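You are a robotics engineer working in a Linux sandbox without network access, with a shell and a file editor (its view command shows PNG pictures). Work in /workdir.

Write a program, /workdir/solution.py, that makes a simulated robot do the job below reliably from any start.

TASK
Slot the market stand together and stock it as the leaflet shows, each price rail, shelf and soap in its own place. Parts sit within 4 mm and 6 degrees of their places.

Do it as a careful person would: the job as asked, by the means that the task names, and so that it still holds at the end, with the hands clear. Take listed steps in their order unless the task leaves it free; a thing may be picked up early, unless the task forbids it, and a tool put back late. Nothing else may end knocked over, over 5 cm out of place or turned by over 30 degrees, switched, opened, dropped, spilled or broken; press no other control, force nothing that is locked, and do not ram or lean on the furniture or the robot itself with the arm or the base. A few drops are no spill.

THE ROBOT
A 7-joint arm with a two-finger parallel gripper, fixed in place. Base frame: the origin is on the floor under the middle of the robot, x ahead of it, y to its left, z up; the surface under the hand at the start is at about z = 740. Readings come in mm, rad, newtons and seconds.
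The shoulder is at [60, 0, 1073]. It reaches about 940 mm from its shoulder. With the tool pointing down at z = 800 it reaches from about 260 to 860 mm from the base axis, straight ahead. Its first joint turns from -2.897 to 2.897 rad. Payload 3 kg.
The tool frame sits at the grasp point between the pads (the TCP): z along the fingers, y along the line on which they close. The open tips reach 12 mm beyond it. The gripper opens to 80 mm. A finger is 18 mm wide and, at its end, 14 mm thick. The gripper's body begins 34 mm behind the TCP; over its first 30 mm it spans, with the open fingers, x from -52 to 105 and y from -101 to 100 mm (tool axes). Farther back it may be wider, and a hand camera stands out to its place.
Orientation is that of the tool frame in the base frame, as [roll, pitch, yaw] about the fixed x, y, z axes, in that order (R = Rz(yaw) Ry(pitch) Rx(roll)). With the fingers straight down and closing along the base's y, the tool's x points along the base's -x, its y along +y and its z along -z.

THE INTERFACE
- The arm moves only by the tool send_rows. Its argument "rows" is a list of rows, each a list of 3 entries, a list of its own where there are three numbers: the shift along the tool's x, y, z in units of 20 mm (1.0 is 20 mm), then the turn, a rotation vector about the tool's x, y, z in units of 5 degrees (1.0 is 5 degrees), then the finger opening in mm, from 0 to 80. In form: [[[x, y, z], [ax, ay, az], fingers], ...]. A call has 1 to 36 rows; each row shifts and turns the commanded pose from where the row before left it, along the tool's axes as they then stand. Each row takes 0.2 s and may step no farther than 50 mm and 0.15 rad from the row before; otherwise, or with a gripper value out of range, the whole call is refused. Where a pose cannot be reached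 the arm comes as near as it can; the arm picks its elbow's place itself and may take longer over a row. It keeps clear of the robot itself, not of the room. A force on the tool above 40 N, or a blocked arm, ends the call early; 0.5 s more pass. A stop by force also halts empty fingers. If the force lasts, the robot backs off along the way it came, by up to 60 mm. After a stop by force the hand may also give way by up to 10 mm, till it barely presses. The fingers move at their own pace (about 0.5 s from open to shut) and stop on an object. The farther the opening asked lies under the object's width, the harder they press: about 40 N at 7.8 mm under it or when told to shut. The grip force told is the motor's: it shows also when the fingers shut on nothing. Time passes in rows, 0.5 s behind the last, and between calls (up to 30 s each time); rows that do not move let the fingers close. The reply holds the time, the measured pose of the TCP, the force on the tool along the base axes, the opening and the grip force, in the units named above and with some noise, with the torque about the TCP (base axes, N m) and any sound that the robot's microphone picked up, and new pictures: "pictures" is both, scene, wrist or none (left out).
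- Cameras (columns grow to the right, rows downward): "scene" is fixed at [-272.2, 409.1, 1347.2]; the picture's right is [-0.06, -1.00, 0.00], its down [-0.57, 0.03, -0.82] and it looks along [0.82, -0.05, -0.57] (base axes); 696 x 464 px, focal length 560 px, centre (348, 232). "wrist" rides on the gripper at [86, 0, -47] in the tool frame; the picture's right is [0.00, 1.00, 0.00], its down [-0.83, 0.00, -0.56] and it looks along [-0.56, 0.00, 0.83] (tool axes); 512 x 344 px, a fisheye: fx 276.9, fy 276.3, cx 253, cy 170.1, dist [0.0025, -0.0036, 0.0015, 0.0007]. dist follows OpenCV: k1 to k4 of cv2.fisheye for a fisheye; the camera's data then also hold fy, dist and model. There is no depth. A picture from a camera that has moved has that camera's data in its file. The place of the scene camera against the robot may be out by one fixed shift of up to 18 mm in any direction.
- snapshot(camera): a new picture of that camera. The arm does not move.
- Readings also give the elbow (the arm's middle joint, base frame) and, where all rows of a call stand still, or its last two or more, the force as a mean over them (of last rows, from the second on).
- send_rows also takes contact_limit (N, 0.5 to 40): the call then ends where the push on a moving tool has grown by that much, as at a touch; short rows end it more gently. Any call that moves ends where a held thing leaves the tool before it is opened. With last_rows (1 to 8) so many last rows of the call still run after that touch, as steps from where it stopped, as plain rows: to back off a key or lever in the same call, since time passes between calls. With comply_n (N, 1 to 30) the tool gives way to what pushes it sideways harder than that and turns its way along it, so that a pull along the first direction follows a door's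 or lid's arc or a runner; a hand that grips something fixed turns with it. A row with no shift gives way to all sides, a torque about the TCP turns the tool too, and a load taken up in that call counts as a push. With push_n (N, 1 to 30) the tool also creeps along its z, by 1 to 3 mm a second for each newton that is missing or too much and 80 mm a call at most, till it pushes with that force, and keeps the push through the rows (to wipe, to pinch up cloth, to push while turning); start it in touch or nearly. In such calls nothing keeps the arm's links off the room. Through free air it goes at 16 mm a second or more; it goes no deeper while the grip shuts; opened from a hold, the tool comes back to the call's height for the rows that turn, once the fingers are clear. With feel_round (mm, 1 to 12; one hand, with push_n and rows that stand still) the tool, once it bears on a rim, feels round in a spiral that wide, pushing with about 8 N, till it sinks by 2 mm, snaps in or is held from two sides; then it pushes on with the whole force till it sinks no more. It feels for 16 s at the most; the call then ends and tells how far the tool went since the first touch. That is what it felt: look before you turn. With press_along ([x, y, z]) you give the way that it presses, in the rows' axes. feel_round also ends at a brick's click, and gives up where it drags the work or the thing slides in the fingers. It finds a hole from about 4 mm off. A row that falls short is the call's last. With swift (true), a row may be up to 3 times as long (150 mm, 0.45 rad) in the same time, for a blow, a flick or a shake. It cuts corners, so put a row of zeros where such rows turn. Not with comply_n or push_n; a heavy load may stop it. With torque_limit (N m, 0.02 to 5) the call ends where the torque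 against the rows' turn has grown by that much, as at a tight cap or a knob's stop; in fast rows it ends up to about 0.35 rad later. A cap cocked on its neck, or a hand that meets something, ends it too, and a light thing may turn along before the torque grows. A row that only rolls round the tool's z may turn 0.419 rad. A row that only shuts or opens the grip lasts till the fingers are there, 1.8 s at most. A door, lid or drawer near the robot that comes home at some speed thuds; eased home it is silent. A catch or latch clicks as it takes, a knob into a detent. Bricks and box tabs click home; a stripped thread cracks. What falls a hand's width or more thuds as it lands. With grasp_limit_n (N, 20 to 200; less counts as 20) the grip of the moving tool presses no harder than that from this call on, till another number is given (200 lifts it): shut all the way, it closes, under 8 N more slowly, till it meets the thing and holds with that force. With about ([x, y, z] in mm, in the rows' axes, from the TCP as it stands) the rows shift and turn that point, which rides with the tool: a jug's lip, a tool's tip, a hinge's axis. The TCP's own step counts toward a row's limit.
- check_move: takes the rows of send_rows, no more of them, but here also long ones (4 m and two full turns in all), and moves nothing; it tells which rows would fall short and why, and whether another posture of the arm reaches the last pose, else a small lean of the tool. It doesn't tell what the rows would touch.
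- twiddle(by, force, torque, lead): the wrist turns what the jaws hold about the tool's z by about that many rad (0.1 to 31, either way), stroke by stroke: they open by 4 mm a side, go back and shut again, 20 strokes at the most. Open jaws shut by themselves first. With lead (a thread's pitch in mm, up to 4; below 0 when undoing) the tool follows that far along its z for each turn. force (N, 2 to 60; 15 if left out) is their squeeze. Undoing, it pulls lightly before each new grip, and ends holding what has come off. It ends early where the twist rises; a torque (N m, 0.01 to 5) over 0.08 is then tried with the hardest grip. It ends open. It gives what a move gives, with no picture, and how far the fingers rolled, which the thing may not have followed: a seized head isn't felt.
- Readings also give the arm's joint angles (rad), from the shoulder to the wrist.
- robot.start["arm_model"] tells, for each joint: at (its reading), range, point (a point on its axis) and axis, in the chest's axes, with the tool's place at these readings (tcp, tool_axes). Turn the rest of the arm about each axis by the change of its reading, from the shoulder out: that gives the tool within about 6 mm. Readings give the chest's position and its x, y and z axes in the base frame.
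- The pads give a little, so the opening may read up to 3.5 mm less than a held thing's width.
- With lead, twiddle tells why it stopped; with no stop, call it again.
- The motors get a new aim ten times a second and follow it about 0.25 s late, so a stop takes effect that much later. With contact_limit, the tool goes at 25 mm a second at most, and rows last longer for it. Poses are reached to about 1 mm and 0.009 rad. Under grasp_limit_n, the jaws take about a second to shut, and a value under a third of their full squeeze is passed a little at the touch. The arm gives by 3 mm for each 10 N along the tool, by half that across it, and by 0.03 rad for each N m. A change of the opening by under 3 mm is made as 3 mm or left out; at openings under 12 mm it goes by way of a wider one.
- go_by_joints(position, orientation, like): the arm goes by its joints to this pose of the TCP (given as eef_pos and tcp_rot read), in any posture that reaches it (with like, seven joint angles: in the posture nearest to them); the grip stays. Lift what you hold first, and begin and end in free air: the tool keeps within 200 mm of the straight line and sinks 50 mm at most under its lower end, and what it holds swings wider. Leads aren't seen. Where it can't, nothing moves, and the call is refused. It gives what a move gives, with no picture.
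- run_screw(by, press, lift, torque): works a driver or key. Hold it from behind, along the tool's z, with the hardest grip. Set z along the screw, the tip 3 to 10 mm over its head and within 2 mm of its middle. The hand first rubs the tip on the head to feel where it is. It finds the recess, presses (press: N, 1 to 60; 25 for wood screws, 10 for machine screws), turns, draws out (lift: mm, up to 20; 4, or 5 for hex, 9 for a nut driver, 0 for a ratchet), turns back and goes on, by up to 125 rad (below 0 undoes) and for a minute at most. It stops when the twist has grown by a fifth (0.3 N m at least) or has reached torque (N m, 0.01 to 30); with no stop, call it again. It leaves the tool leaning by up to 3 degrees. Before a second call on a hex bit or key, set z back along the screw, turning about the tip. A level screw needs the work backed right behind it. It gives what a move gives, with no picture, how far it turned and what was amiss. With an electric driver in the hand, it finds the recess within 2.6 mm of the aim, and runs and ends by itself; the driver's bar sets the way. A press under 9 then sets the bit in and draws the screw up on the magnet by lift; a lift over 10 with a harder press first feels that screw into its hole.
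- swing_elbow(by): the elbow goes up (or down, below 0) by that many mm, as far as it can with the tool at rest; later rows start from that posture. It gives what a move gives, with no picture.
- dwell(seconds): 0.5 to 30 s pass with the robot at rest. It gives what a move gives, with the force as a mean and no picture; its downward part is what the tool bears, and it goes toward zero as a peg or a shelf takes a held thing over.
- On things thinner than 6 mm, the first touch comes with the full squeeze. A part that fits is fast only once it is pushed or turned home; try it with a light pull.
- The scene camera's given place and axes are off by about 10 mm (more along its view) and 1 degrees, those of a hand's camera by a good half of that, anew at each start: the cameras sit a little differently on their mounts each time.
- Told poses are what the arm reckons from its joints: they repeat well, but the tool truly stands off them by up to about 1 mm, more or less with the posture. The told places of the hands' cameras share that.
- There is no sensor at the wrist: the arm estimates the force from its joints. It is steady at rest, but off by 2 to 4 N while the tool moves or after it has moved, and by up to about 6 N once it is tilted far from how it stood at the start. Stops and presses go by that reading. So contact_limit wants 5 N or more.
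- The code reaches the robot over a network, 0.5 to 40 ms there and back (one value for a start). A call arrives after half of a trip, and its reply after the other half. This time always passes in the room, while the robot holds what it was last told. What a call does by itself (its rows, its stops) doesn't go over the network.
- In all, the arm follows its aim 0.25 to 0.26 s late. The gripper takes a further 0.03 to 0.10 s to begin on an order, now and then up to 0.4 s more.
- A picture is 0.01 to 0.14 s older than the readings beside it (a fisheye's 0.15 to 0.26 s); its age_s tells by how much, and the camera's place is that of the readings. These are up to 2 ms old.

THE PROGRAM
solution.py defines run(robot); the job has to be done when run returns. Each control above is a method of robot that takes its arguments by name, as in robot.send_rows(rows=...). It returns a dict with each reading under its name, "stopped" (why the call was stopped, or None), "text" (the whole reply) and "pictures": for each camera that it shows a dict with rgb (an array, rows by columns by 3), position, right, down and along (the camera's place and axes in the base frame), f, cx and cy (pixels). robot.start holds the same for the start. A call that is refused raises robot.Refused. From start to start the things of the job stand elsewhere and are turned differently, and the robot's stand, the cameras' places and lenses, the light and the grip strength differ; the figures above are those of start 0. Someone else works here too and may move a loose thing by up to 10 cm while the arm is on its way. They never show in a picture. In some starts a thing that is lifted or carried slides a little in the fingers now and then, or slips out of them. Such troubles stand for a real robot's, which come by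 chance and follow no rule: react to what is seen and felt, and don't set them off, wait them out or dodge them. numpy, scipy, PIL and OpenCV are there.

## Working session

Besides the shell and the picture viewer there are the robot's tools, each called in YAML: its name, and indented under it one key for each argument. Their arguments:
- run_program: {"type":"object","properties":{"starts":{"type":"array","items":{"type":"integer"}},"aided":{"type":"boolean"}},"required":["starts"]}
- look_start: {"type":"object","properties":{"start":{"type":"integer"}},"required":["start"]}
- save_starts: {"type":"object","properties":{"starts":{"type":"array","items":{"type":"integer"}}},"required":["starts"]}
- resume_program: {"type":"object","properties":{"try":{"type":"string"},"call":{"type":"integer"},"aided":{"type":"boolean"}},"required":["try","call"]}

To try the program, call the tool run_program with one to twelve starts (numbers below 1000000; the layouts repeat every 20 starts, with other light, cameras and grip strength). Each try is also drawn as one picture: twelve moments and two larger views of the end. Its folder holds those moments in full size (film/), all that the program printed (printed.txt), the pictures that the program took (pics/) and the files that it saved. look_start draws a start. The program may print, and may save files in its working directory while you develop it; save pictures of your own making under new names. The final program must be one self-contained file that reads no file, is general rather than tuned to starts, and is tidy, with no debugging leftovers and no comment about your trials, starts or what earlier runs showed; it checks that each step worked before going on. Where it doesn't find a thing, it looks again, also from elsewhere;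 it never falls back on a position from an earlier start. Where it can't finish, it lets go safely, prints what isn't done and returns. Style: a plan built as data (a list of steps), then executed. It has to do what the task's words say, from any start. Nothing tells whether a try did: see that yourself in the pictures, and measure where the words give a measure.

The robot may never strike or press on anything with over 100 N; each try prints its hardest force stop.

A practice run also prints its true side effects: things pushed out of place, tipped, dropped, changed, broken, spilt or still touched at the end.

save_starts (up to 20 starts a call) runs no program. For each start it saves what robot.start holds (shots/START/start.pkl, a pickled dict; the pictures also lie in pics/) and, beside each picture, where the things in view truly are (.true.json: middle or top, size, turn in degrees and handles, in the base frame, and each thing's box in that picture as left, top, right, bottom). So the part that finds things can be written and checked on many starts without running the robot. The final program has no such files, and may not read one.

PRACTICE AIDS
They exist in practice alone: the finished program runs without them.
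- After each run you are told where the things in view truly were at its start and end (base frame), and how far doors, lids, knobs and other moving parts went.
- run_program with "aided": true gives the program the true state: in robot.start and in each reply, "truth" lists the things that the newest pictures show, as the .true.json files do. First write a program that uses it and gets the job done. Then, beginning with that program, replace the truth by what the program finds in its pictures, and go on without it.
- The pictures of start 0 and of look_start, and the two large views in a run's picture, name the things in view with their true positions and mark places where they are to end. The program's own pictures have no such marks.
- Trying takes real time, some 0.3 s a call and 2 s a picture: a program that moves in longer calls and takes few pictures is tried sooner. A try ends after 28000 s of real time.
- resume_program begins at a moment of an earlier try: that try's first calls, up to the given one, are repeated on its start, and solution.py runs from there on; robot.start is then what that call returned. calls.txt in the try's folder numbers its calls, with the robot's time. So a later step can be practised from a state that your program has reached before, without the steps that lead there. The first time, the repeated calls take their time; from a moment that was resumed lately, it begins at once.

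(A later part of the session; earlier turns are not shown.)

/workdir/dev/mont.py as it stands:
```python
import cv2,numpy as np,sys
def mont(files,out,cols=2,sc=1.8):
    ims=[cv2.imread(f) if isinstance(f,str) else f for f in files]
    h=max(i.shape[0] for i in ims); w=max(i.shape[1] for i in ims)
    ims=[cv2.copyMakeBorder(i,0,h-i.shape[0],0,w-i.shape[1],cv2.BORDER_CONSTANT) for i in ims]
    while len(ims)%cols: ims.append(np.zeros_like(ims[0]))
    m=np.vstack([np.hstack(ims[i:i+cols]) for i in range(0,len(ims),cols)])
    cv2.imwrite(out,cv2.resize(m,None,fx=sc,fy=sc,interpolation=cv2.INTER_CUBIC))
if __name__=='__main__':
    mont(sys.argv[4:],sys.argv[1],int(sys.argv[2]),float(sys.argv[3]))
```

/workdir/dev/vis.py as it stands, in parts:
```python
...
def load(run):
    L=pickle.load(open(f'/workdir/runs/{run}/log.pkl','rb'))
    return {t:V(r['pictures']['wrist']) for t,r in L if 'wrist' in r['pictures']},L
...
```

run_program:
  starts: [1,3,4,9,10,11,13,16,17,18]
  aided: true

```text
start 1: the program ran to its end; ended at 20 s after 15 calls; force stops 0; side effects: none; picture: runs/006_start1/film.png
truly, at the start (base frame, mm): stand base middle [557.0, 427.0, 750.0], turned -126.0 degrees; stepped side panel middle [711.0, 289.0, 839.0], turned -39.0 degrees; stepped side panel middle [751.0, 256.0, 839.0], turned -39.0 degrees; price rail middle [616.0, 65.0, 761.0], turned -45.0 degrees; price rail middle [640.0, 88.0, 761.0], turned -45.0 degrees; price rail middle [593.0, 41.0, 761.0], turned -45.0 degrees; arched sign middle [663.0, 111.0, 784.0], turned -45.0 degrees; tin shelf middle [321.0, 562.0, 758.0], turned -39.0 degrees; soap shelf middle [371.0, 624.0, 758.0], turned -39.0 degrees; candle shelf middle [271.0, 500.0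, 758.0], turned -39.0 degrees; balm tin middle [131.0, 515.0, 751.0], turned -102.0 degrees; guest soap middle [253.0, 348.0, 763.0], turned -53.0 degrees; balm tin middle [468.0, 258.0, 751.0], turned -133.0 degrees; guest soap middle [437.0, 189.0, 763.0], turned -174.0 degrees; balm tin middle [195.0, 658.0, 751.0], turned -34.0 degrees; guest soap middle [377.0, 294.0, 763.0], turned -49.0 degrees
truly, at the end (base frame, mm): stand base middle [557.0, 427.0, 750.0], turned -126.0 degrees; stepped side panel middle [711.0, 289.0, 839.0], turned -39.0 degrees; stepped side panel middle [751.0, 256.0, 839.0], turned -39.0 degrees; price rail middle [616.0, 65.0, 761.0], turned -45.0 degrees; price rail middle [640.0, 88.0, 761.0], turned -45.0 degrees; price rail middle [593.0, 41.0, 761.0], turned -45.0 degrees; arched sign middle [663.0, 111.0, 784.0], turned -45.0 degrees; tin shelf middle [321.0, 562.0, 758.0], turned -39.0 degrees; soap shelf middle [371.0, 624.0, 758.0], turned -39.0 degrees; candle shelf middle [271.0, 500.0, 758.0], turned -39.0 degrees; balm tin middle [131.0, 515.0, 751.0], turned -102.0 degrees; guest soap middle [253.0, 348.0, 763.0], turned -53.0 degrees; balm tin middle [468.0, 258.0, 751.0], turned -133.0 degrees; guest soap middle [437.0, 189.0, 763.0], turned -174.0 degrees; balm tin middle [195.0, 658.0, 751.0], turned -34.0 degrees; guest soap middle [377.0, 294.0, 763.0], turned -49.0 degrees
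bearing -6.30351152182218 85.60145412317007

start 3: the program ran to its end; ended at 20 s after 15 calls; force stops 0; side effects: none; picture: runs/006_start3/film.png
truly, at the start (base frame, mm): stand base middle [499.0, 488.0, 750.0], turned 40.0 degrees; stepped side panel middle [664.0, 409.0, 839.0], turned -38.0 degrees; stepped side panel middle [705.0, 377.0, 839.0], turned -38.0 degrees; price rail middle [607.0, 172.0, 761.0], turned -39.0 degrees; price rail middle [628.0, 198.0, 761.0], turned -39.0 degrees; price rail middle [587.0, 147.0, 761.0], turned -39.0 degrees; arched sign middle [649.0, 224.0, 784.0], turned -39.0 degrees; tin shelf middle [310.0, 695.0, 758.0], turned -45.0 degrees; soap shelf middle [366.0, 752.0, 758.0], turned -45.0 degrees; candle shelf middle [254.0, 638.0, 758.0], turned -45.0 degrees; balm tin middle [260.0, 453.0, 751.0], turned 82.0 degrees; guest soap middle [351.0, 343.0, 763.0], turned -15.0 degrees; balm tin middle [78.0, 635.0, 751.0], turned -163.0 degrees; guest soap middle [146.0, 614.0, 763.0], turned -78.0 degrees; balm tin middle [201.0, 523.0, 751.0], turned -160.0 degrees; guest soap middle [302.0, 402.0, 763.0], turned -24.0 degrees
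truly, at the end (base frame, mm): stand base middle [499.0, 488.0, 750.0], turned 40.0 degrees; stepped side panel middle [664.0, 409.0, 839.0], turned -38.0 degrees; stepped side panel middle [705.0, 377.0, 839.0], turned -38.0 degrees; price rail middle [607.0, 172.0, 761.0], turned -39.0 degrees; price rail middle [628.0, 198.0, 761.0], turned -39.0 degrees; price rail middle [587.0, 147.0, 761.0], turned -39.0 degrees; arched sign middle [649.0, 224.0, 784.0], turned -39.0 degrees; tin shelf middle [310.0, 695.0, 758.0], turned -45.0 degrees; soap shelf middle [366.0, 752.0, 758.0], turned -45.0 degrees; candle shelf middle [254.0, 638.0, 758.0], turned -45.0 degrees; balm tin middle [260.0, 453.0, 751.0], turned 82.0 degrees; guest soap middle [351.0, 343.0, 763.0], turned -15.0 degrees; balm tin middle [78.0, 635.0, 751.0], turned -163.0 degrees; guest soap middle [146.0, 614.0, 763.0], turned -78.0 degrees; balm tin middle [201.0, 523.0, 751.0], turned -160.0 degrees; guest soap middle [302.0, 402.0, 763.0], turned -24.0 degrees
bearing 3.173096421313163 90.13844095835309

start 4: the program ran to its end; ended at 20 s after 15 calls; force stops 0; side effects: none; picture: runs/006_start4/film.png
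truly, at the start (base frame, mm): stand base middle [463.0, 392.0, 750.0], turned -45.0 degrees; stepped side panel middle [663.0, 313.0, 839.0], turned -34.0 degrees; stepped side panel middle [706.0, 283.0, 839.0], turned -34.0 degrees; price rail middle [564.0, 104.0, 761.0], turned -47.0 degrees; price rail middle [588.0, 126.0, 761.0], turned -47.0 degrees; price rail middle [540.0, 81.0, 761.0], turned -47.0 degrees; arched sign middle [611.0, 149.0, 784.0], turned -47.0 degrees; tin shelf middle [274.0, 592.0, 758.0], turned -45.0 degrees; soap shelf middle [330.0, 648.0, 758.0], turned -45.0 degrees; candle shelf middle [217.0, 535.0, 758.0], turned -45.0 degrees; balm tin middle [94.0, 509.0, 751.0], turned -89.0 degrees; guest soap middle [245.0, 284.0, 763.0], turned -62.0 degrees; balm tin middle [175.0, 423.0, 751.0], turned -21.0 degrees; guest soap middle [256.0, 391.0, 763.0], turned 33.0 degrees; balm tin middle [423.0, 661.0, 751.0], turned -56.0 degrees; guest soap middle [488.0, 579.0, 763.0], turned -115.0 degrees
truly, at the end (base frame, mm): stand base middle [463.0, 392.0, 750.0], turned -45.0 degrees; stepped side panel middle [663.0, 313.0, 839.0], turned -34.0 degrees; stepped side panel middle [706.0, 283.0, 839.0], turned -34.0 degrees; price rail middle [564.0, 104.0, 761.0], turned -47.0 degrees; price rail middle [588.0, 126.0, 761.0], turned -47.0 degrees; price rail middle [540.0, 81.0, 761.0], turned -47.0 degrees; arched sign middle [611.0, 149.0, 784.0], turned -47.0 degrees; tin shelf middle [274.0, 592.0, 758.0], turned -45.0 degrees; soap shelf middle [330.0, 648.0, 758.0], turned -45.0 degrees; candle shelf middle [217.0, 535.0, 758.0], turned -45.0 degrees; balm tin middle [94.0, 509.0, 751.0], turned -89.0 degrees; guest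 soap middle [245.0, 284.0, 763.0], turned -62.0 degrees; balm tin middle [175.0, 423.0, 751.0], turned -21.0 degrees; guest soap middle [256.0, 391.0, 763.0], turned 33.0 degrees; balm tin middle [423.0, 661.0, 751.0], turned -56.0 degrees; guest soap middle [488.0, 579.0, 763.0], turned -115.0 degrees
bearing -5.944256278384076 94.42727132958547

start 9: the program ran to its end; ended at 20 s after 15 calls; force stops 0; side effects: none; picture: runs/006_start9/film.png
truly, at the start (base frame, mm): stand base middle [496.0, 421.0, 750.0], turned 115.0 degrees; stepped side panel middle [669.0, 266.0, 839.0], turned -60.0 degrees; stepped side panel middle [694.0, 221.0, 839.0], turned -60.0 degrees; price rail middle [555.0, 75.0, 761.0], turned -46.0 degrees; price rail middle [579.0, 98.0, 761.0], turned -46.0 degrees; price rail middle [532.0, 52.0, 761.0], turned -46.0 degrees; arched sign middle [603.0, 121.0, 784.0], turned -46.0 degrees; tin shelf middle [273.0, 601.0, 758.0], turned -45.0 degrees; soap shelf middle [329.0, 658.0, 758.0], turned -45.0 degrees; candle shelf middle [217.0, 544.0, 758.0], turned -45.0 degrees; balm tin middle [145.0, 512.0, 751.0], turned -123.0 degrees; guest soap middle [244.0, 322.0, 763.0], turned -57.0 degrees; balm tin middle [162.0, 391.0, 751.0], turned -86.0 degrees; guest soap middle [177.0, 720.0, 763.0], turned 71.0 degrees; balm tin middle [257.0, 388.0, 751.0], turned 131.0 degrees; guest soap middle [417.0, 163.0, 763.0], turned -77.0 degrees
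truly, at the end (base frame, mm): stand base middle [496.0, 421.0, 750.0], turned 115.0 degrees; stepped side panel middle [669.0, 266.0, 839.0], turned -60.0 degrees; stepped side panel middle [694.0, 221.0, 839.0], turned -60.0 degrees; price rail middle [555.0, 75.0, 761.0], turned -46.0 degrees; price rail middle [579.0, 98.0, 761.0], turned -46.0 degrees; price rail middle [532.0, 52.0, 761.0], turned -46.0 degrees; arched sign middle [603.0, 121.0, 784.0], turned -46.0 degrees; tin shelf middle [273.0, 601.0, 758.0], turned -45.0 degrees; soap shelf middle [329.0, 658.0, 758.0], turned -45.0 degrees; candle shelf middle [217.0, 544.0, 758.0], turned -45.0 degrees; balm tin middle [145.0, 512.0, 751.0], turned -123.0 degrees; guest soap middle [244.0, 322.0, 763.0], turned -57.0 degrees; balm tin middle [162.0, 391.0, 751.0], turned -86.0 degrees; guest soap middle [177.0, 720.0, 763.0], turned 71.0 degrees; balm tin middle [257.0, 388.0, 751.0], turned 131.0 degrees; guest soap middle [417.0, 163.0, 763.0], turned -77.0 degrees
bearing -8.863286871250805 94.91007786262294

start 10: the program ran to its end; ended at 20 s after 15 calls; force stops 0; side effects: none; picture: runs/006_start10/film.png
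truly, at the start (base frame, mm): stand base middle [765.0, -9.0, 750.0], turned -91.0 degrees; stepped side panel middle [797.0, -235.0, 839.0], turned -69.0 degrees; stepped side panel middle [815.0, -284.0, 839.0], turned -69.0 degrees; price rail middle [578.0, -292.0, 761.0], turned -94.0 degrees; price rail middle [611.0, -294.0, 761.0], turned -94.0 degrees; price rail middle [545.0, -290.0, 761.0], turned -94.0 degrees; arched sign middle [644.0, -296.0, 784.0], turned -94.0 degrees; tin shelf middle [790.0, 279.0, 758.0], turned -96.0 degrees; soap shelf middle [869.0, 270.0, 758.0], turned -96.0 degrees; candle shelf middle [710.0, 287.0, 758.0], turned -96.0 degrees; balm tin middle [556.0, 383.0, 751.0], turned 38.0 degrees; guest soap middle [524.0, 65.0, 763.0], turned -68.0 degrees; balm tin middle [613.0, 311.0, 751.0], turned -82.0 degrees; guest soap middle [595.0, 244.0, 763.0], turned -72.0 degrees; balm tin middle [535.0, 251.0, 751.0], turned 152.0 degrees; guest soap middle [576.0, 176.0, 763.0], turned 103.0 degrees
truly, at the end (base frame, mm): stand base middle [765.0, -9.0, 750.0], turned -91.0 degrees; stepped side panel middle [797.0, -235.0, 839.0], turned -69.0 degrees; stepped side panel middle [815.0, -284.0, 839.0], turned -69.0 degrees; price rail middle [578.0, -292.0, 761.0], turned -94.0 degrees; price rail middle [611.0, -294.0, 761.0], turned -94.0 degrees; price rail middle [545.0, -290.0, 761.0], turned -94.0 degrees; arched sign middle [644.0, -296.0, 784.0], turned -94.0 degrees; tin shelf middle [790.0, 279.0, 758.0], turned -96.0 degrees; soap shelf middle [869.0, 270.0, 758.0], turned -96.0 degrees; candle shelf middle [710.0, 287.0, 758.0], turned -96.0 degrees; balm tin middle [556.0, 383.0, 751.0], turned 38.0 degrees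; guest soap middle [524.0, 65.0, 763.0], turned -68.0 degrees; balm tin middle [613.0, 311.0, 751.0], turned -82.0 degrees; guest soap middle [595.0, 244.0, 763.0], turned -72.0 degrees; balm tin middle [535.0, 251.0, 751.0], turned 152.0 degrees; guest soap middle [576.0, 176.0, 763.0], turned 103.0 degrees
bearing -37.99371224544591 42.370340583132744

start 11: the program ran to its end; ended at 21 s after 15 calls; force stops 0; side effects: none; picture: runs/006_start11/film.png
truly, at the start (base frame, mm): stand base middle [497.0, 524.0, 750.0], turned -147.0 degrees; stepped side panel middle [694.0, 447.0, 839.0], turned -61.0 degrees; stepped side panel middle [719.0, 401.0, 839.0], turned -61.0 degrees; price rail middle [576.0, 197.0, 761.0], turned -56.0 degrees; price rail middle [604.0, 215.0, 761.0], turned -56.0 degrees; price rail middle [549.0, 178.0, 761.0], turned -56.0 degrees; arched sign middle [631.0, 234.0, 784.0], turned -56.0 degrees; tin shelf middle [322.0, 724.0, 758.0], turned -47.0 degrees; soap shelf middle [381.0, 778.0, 758.0], turned -47.0 degrees; candle shelf middle [263.0, 670.0, 758.0], turned -47.0 degrees; balm tin middle [126.0, 669.0, 751.0], turned -167.0 degrees; guest soap middle [318.0, 389.0, 763.0], turned 108.0 degrees; balm tin middle [199.0, 575.0, 751.0], turned -23.0 degrees; guest soap middle [347.0, 318.0, 763.0], turned -62.0 degrees; balm tin middle [144.0, 522.0, 751.0], turned 27.0 degrees; guest soap middle [219.0, 486.0, 763.0], turned 38.0 degrees
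truly, at the end (base frame, mm): stand base middle [497.0, 524.0, 750.0], turned -147.0 degrees; stepped side panel middle [694.0, 447.0, 839.0], turned -61.0 degrees; stepped side panel middle [719.0, 401.0, 839.0], turned -61.0 degrees; price rail middle [576.0, 197.0, 761.0], turned -56.0 degrees; price rail middle [604.0, 215.0, 761.0], turned -56.0 degrees; price rail middle [549.0, 178.0, 761.0], turned -56.0 degrees; arched sign middle [631.0, 234.0, 784.0], turned -56.0 degrees; tin shelf middle [322.0, 724.0, 758.0], turned -47.0 degrees; soap shelf middle [381.0, 778.0, 758.0], turned -47.0 degrees; candle shelf middle [263.0, 670.0, 758.0], turned -47.0 degrees; balm tin middle [126.0, 669.0, 751.0], turned -167.0 degrees; guest soap middle [318.0, 389.0, 763.0], turned 108.0 degrees; balm tin middle [199.0, 575.0, 751.0], turned -23.0 degrees; guest soap middle [347.0, 318.0, 763.0], turned -62.0 degrees; balm tin middle [144.0, 522.0, 751.0], turned 27.0 degrees; guest soap middle [219.0, 486.0, 763.0], turned 38.0 degrees
bearing 9.020119165748016 90.46908261448807

start 13: the program ran to its end; ended at 20 s after 15 calls; force stops 0; side effects: none; picture: runs/006_start13/film.png
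truly, at the start (base frame, mm): stand base middle [552.0, 489.0, 750.0], turned -50.0 degrees; stepped side panel middle [756.0, 391.0, 839.0], turned -26.0 degrees; stepped side panel middle [803.0, 369.0, 839.0], turned -26.0 degrees; price rail middle [671.0, 180.0, 761.0], turned -44.0 degrees; price rail middle [694.0, 204.0, 761.0], turned -44.0 degrees; price rail middle [648.0, 156.0, 761.0], turned -44.0 degrees; arched sign middle [717.0, 228.0, 784.0], turned -44.0 degrees; tin shelf middle [337.0, 661.0, 758.0], turned -41.0 degrees; soap shelf middle [389.0, 721.0, 758.0], turned -41.0 degrees; candle shelf middle [285.0, 600.0, 758.0], turned -41.0 degrees; balm tin middle [152.0, 538.0, 751.0], turned 102.0 degrees; guest soap middle [332.0, 335.0, 763.0], turned 108.0 degrees; balm tin middle [229.0, 521.0, 751.0], turned 148.0 degrees; guest soap middle [319.0, 448.0, 763.0], turned 58.0 degrees; balm tin middle [386.0, 412.0, 751.0], turned 99.0 degrees; guest soap middle [403.0, 328.0, 763.0], turned 48.0 degrees
truly, at the end (base frame, mm): stand base middle [552.0, 489.0, 750.0], turned -50.0 degrees; stepped side panel middle [756.0, 391.0, 839.0], turned -26.0 degrees; stepped side panel middle [803.0, 369.0, 839.0], turned -26.0 degrees; price rail middle [671.0, 180.0, 761.0], turned -44.0 degrees; price rail middle [694.0, 204.0, 761.0], turned -44.0 degrees; price rail middle [648.0, 156.0, 761.0], turned -44.0 degrees; arched sign middle [717.0, 228.0, 784.0], turned -44.0 degrees; tin shelf middle [337.0, 661.0, 758.0], turned -41.0 degrees; soap shelf middle [389.0, 721.0, 758.0], turned -41.0 degrees; candle shelf middle [285.0, 600.0, 758.0], turned -41.0 degrees; balm tin middle [152.0, 538.0, 751.0], turned 102.0 degrees; guest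 soap middle [332.0, 335.0, 763.0], turned 108.0 degrees; balm tin middle [229.0, 521.0, 751.0], turned 148.0 degrees; guest soap middle [319.0, 448.0, 763.0], turned 58.0 degrees; balm tin middle [386.0, 412.0, 751.0], turned 99.0 degrees; guest soap middle [403.0, 328.0, 763.0], turned 48.0 degrees
bearing 4.490625365865922 92.40870816328201

start 16: the program ran to its end; ended at 20 s after 15 calls; force stops 0; side effects: none; picture: runs/006_start16/film.png
truly, at the start (base frame, mm): stand base middle [696.0, 331.0, 750.0], turned -46.0 degrees; stepped side panel middle [882.0, 243.0, 839.0], turned -49.0 degrees; stepped side panel middle [916.0, 203.0, 839.0], turned -49.0 degrees; price rail middle [794.0, 21.0, 761.0], turned -53.0 degrees; price rail middle [821.0, 41.0, 761.0], turned -53.0 degrees; price rail middle [768.0, 1.0, 761.0], turned -53.0 degrees; arched sign middle [847.0, 61.0, 784.0], turned -53.0 degrees; tin shelf middle [491.0, 565.0, 758.0], turned -44.0 degrees; soap shelf middle [546.0, 622.0, 758.0], turned -44.0 degrees; candle shelf middle [435.0, 507.0, 758.0], turned -44.0 degrees; balm tin middle [464.0, 227.0, 751.0], turned 29.0 degrees; guest soap middle [622.0, 182.0, 763.0], turned -152.0 degrees; balm tin middle [301.0, 413.0, 751.0], turned -162.0 degrees; guest soap middle [454.0, 314.0, 763.0], turned 111.0 degrees; balm tin middle [395.0, 376.0, 751.0], turned 71.0 degrees; guest soap middle [542.0, 233.0, 763.0], turned -84.0 degrees
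truly, at the end (base frame, mm): stand base middle [696.0, 331.0, 750.0], turned -46.0 degrees; stepped side panel middle [882.0, 243.0, 839.0], turned -49.0 degrees; stepped side panel middle [916.0, 203.0, 839.0], turned -49.0 degrees; price rail middle [794.0, 21.0, 761.0], turned -53.0 degrees; price rail middle [821.0, 41.0, 761.0], turned -53.0 degrees; price rail middle [768.0, 1.0, 761.0], turned -53.0 degrees; arched sign middle [847.0, 61.0, 784.0], turned -53.0 degrees; tin shelf middle [491.0, 565.0, 758.0], turned -44.0 degrees; soap shelf middle [546.0, 622.0, 758.0], turned -44.0 degrees; candle shelf middle [435.0, 507.0, 758.0], turned -44.0 degrees; balm tin middle [464.0, 227.0, 751.0], turned 29.0 degrees; guest soap middle [622.0, 182.0, 763.0], turned -152.0 degrees; balm tin middle [301.0, 413.0, 751.0], turned -162.0 degrees; guest soap middle [454.0, 314.0, 763.0], turned 111.0 degrees; balm tin middle [395.0, 376.0, 751.0], turned 71.0 degrees; guest soap middle [542.0, 233.0, 763.0], turned -84.0 degrees
bearing -9.297766534432377 67.87193810905838

start 17: the program ran to its end; ended at 21 s after 15 calls; force stops 0; side effects: none; picture: runs/006_start17/film.png
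truly, at the start (base frame, mm): stand base middle [435.0, 544.0, 750.0], turned -129.0 degrees; stepped side panel middle [646.0, 405.0, 839.0], turned -41.0 degrees; stepped side panel middle [685.0, 372.0, 839.0], turned -41.0 degrees; price rail middle [512.0, 199.0, 761.0], turned -40.0 degrees; price rail middle [533.0, 225.0, 761.0], turned -40.0 degrees; price rail middle [491.0, 174.0, 761.0], turned -40.0 degrees; arched sign middle [554.0, 250.0, 784.0], turned -40.0 degrees; tin shelf middle [267.0, 752.0, 758.0], turned -43.0 degrees; soap shelf middle [321.0, 810.0, 758.0], turned -43.0 degrees; candle shelf middle [212.0, 694.0, 758.0], turned -43.0 degrees; balm tin middle [54.0, 635.0, 751.0], turned -22.0 degrees; guest soap middle [249.0, 369.0, 763.0], turned -48.0 degrees; balm tin middle [21.0, 580.0, 751.0], turned 123.0 degrees; guest soap middle [330.0, 333.0, 763.0], turned -172.0 degrees; balm tin middle [203.0, 552.0, 751.0], turned 48.0 degrees; guest soap middle [189.0, 454.0, 763.0], turned 35.0 degrees
truly, at the end (base frame, mm): stand base middle [435.0, 544.0, 750.0], turned -129.0 degrees; stepped side panel middle [646.0, 405.0, 839.0], turned -41.0 degrees; stepped side panel middle [685.0, 372.0, 839.0], turned -41.0 degrees; price rail middle [512.0, 199.0, 761.0], turned -40.0 degrees; price rail middle [533.0, 225.0, 761.0], turned -40.0 degrees; price rail middle [491.0, 174.0, 761.0], turned -40.0 degrees; arched sign middle [554.0, 250.0, 784.0], turned -40.0 degrees; tin shelf middle [267.0, 752.0, 758.0], turned -43.0 degrees; soap shelf middle [321.0, 810.0, 758.0], turned -43.0 degrees; candle shelf middle [212.0, 694.0, 758.0], turned -43.0 degrees; balm tin middle [54.0, 635.0, 751.0], turned -22.0 degrees; guest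 soap middle [249.0, 369.0, 763.0], turned -48.0 degrees; balm tin middle [21.0, 580.0, 751.0], turned 123.0 degrees; guest soap middle [330.0, 333.0, 763.0], turned -172.0 degrees; balm tin middle [203.0, 552.0, 751.0], turned 48.0 degrees; guest soap middle [189.0, 454.0, 763.0], turned 35.0 degrees
bearing 5.780859703417298 95.90334509232169

start 18: the program ran to its end; ended at 19 s after 15 calls; force stops 0; side effects: none; picture: runs/006_start18/film.png
truly, at the start (base frame, mm): stand base middle [783.0, -132.0, 750.0], turned 2.0 degrees; stepped side panel middle [799.0, -384.0, 839.0], turned -118.0 degrees; stepped side panel middle [775.0, -430.0, 839.0], turned -118.0 degrees; price rail middle [569.0, -447.0, 761.0], turned -89.0 degrees; price rail middle [602.0, -447.0, 761.0], turned -89.0 degrees; price rail middle [536.0, -447.0, 761.0], turned -89.0 degrees; arched sign middle [635.0, -446.0, 784.0], turned -89.0 degrees; tin shelf middle [800.0, 113.0, 758.0], turned -92.0 degrees; soap shelf middle [880.0, 111.0, 758.0], turned -92.0 degrees; candle shelf middle [720.0, 116.0, 758.0], turned -92.0 degrees; balm tin middle [557.0, 161.0, 751.0], turned -81.0 degrees; guest soap middle [550.0, -101.0, 763.0], turned -113.0 degrees; balm tin middle [550.0, 14.0, 751.0], turned -169.0 degrees; guest soap middle [611.0, -39.0, 763.0], turned 60.0 degrees; balm tin middle [630.0, 75.0, 751.0], turned -88.0 degrees; guest soap middle [629.0, 167.0, 763.0], turned -123.0 degrees
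truly, at the end (base frame, mm): stand base middle [783.0, -132.0, 750.0], turned 2.0 degrees; stepped side panel middle [799.0, -384.0, 839.0], turned -118.0 degrees; stepped side panel middle [775.0, -430.0, 839.0], turned -118.0 degrees; price rail middle [569.0, -447.0, 761.0], turned -89.0 degrees; price rail middle [602.0, -447.0, 761.0], turned -89.0 degrees; price rail middle [536.0, -447.0, 761.0], turned -89.0 degrees; arched sign middle [635.0, -446.0, 784.0], turned -89.0 degrees; tin shelf middle [800.0, 113.0, 758.0], turned -92.0 degrees; soap shelf middle [880.0, 111.0, 758.0], turned -92.0 degrees; candle shelf middle [720.0, 116.0, 758.0], turned -92.0 degrees; balm tin middle [557.0, 161.0, 751.0], turned -81.0 degrees; guest soap middle [550.0, -101.0, 763.0], turned -113.0 degrees; balm tin middle [550.0, 14.0, 751.0], turned -169.0 degrees; guest soap middle [611.0, -39.0, 763.0], turned 60.0 degrees; balm tin middle [630.0, 75.0, 751.0], turned -88.0 degrees; guest soap middle [629.0, 167.0, 763.0], turned -123.0 degrees
bearing -42.3253542127194 25.721196164357494
```

```bash
cd /workdir; cat > dev/t3.py <<'EOF'
import sys; sys.path.insert(0,'dev')
from vis import *
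from mont import mont
ims=[]
for s,ks in [(3,'o2 o1 o0 c1'),(9,'o2 o1 o0 c0'),(11,'o2 o1 o0 c2'),(18,'o2 o1 o0 c3')]:
    Vs,L=load(f'006_start{s}'); ims+=[Vs[k].rgb[::-1,::-1,::-1] for k in ks.split()[::1]]
mont(ims,'v/a.png',4,0.95)
EOF
python3 dev/t3.py
```

```text
(no output)
```

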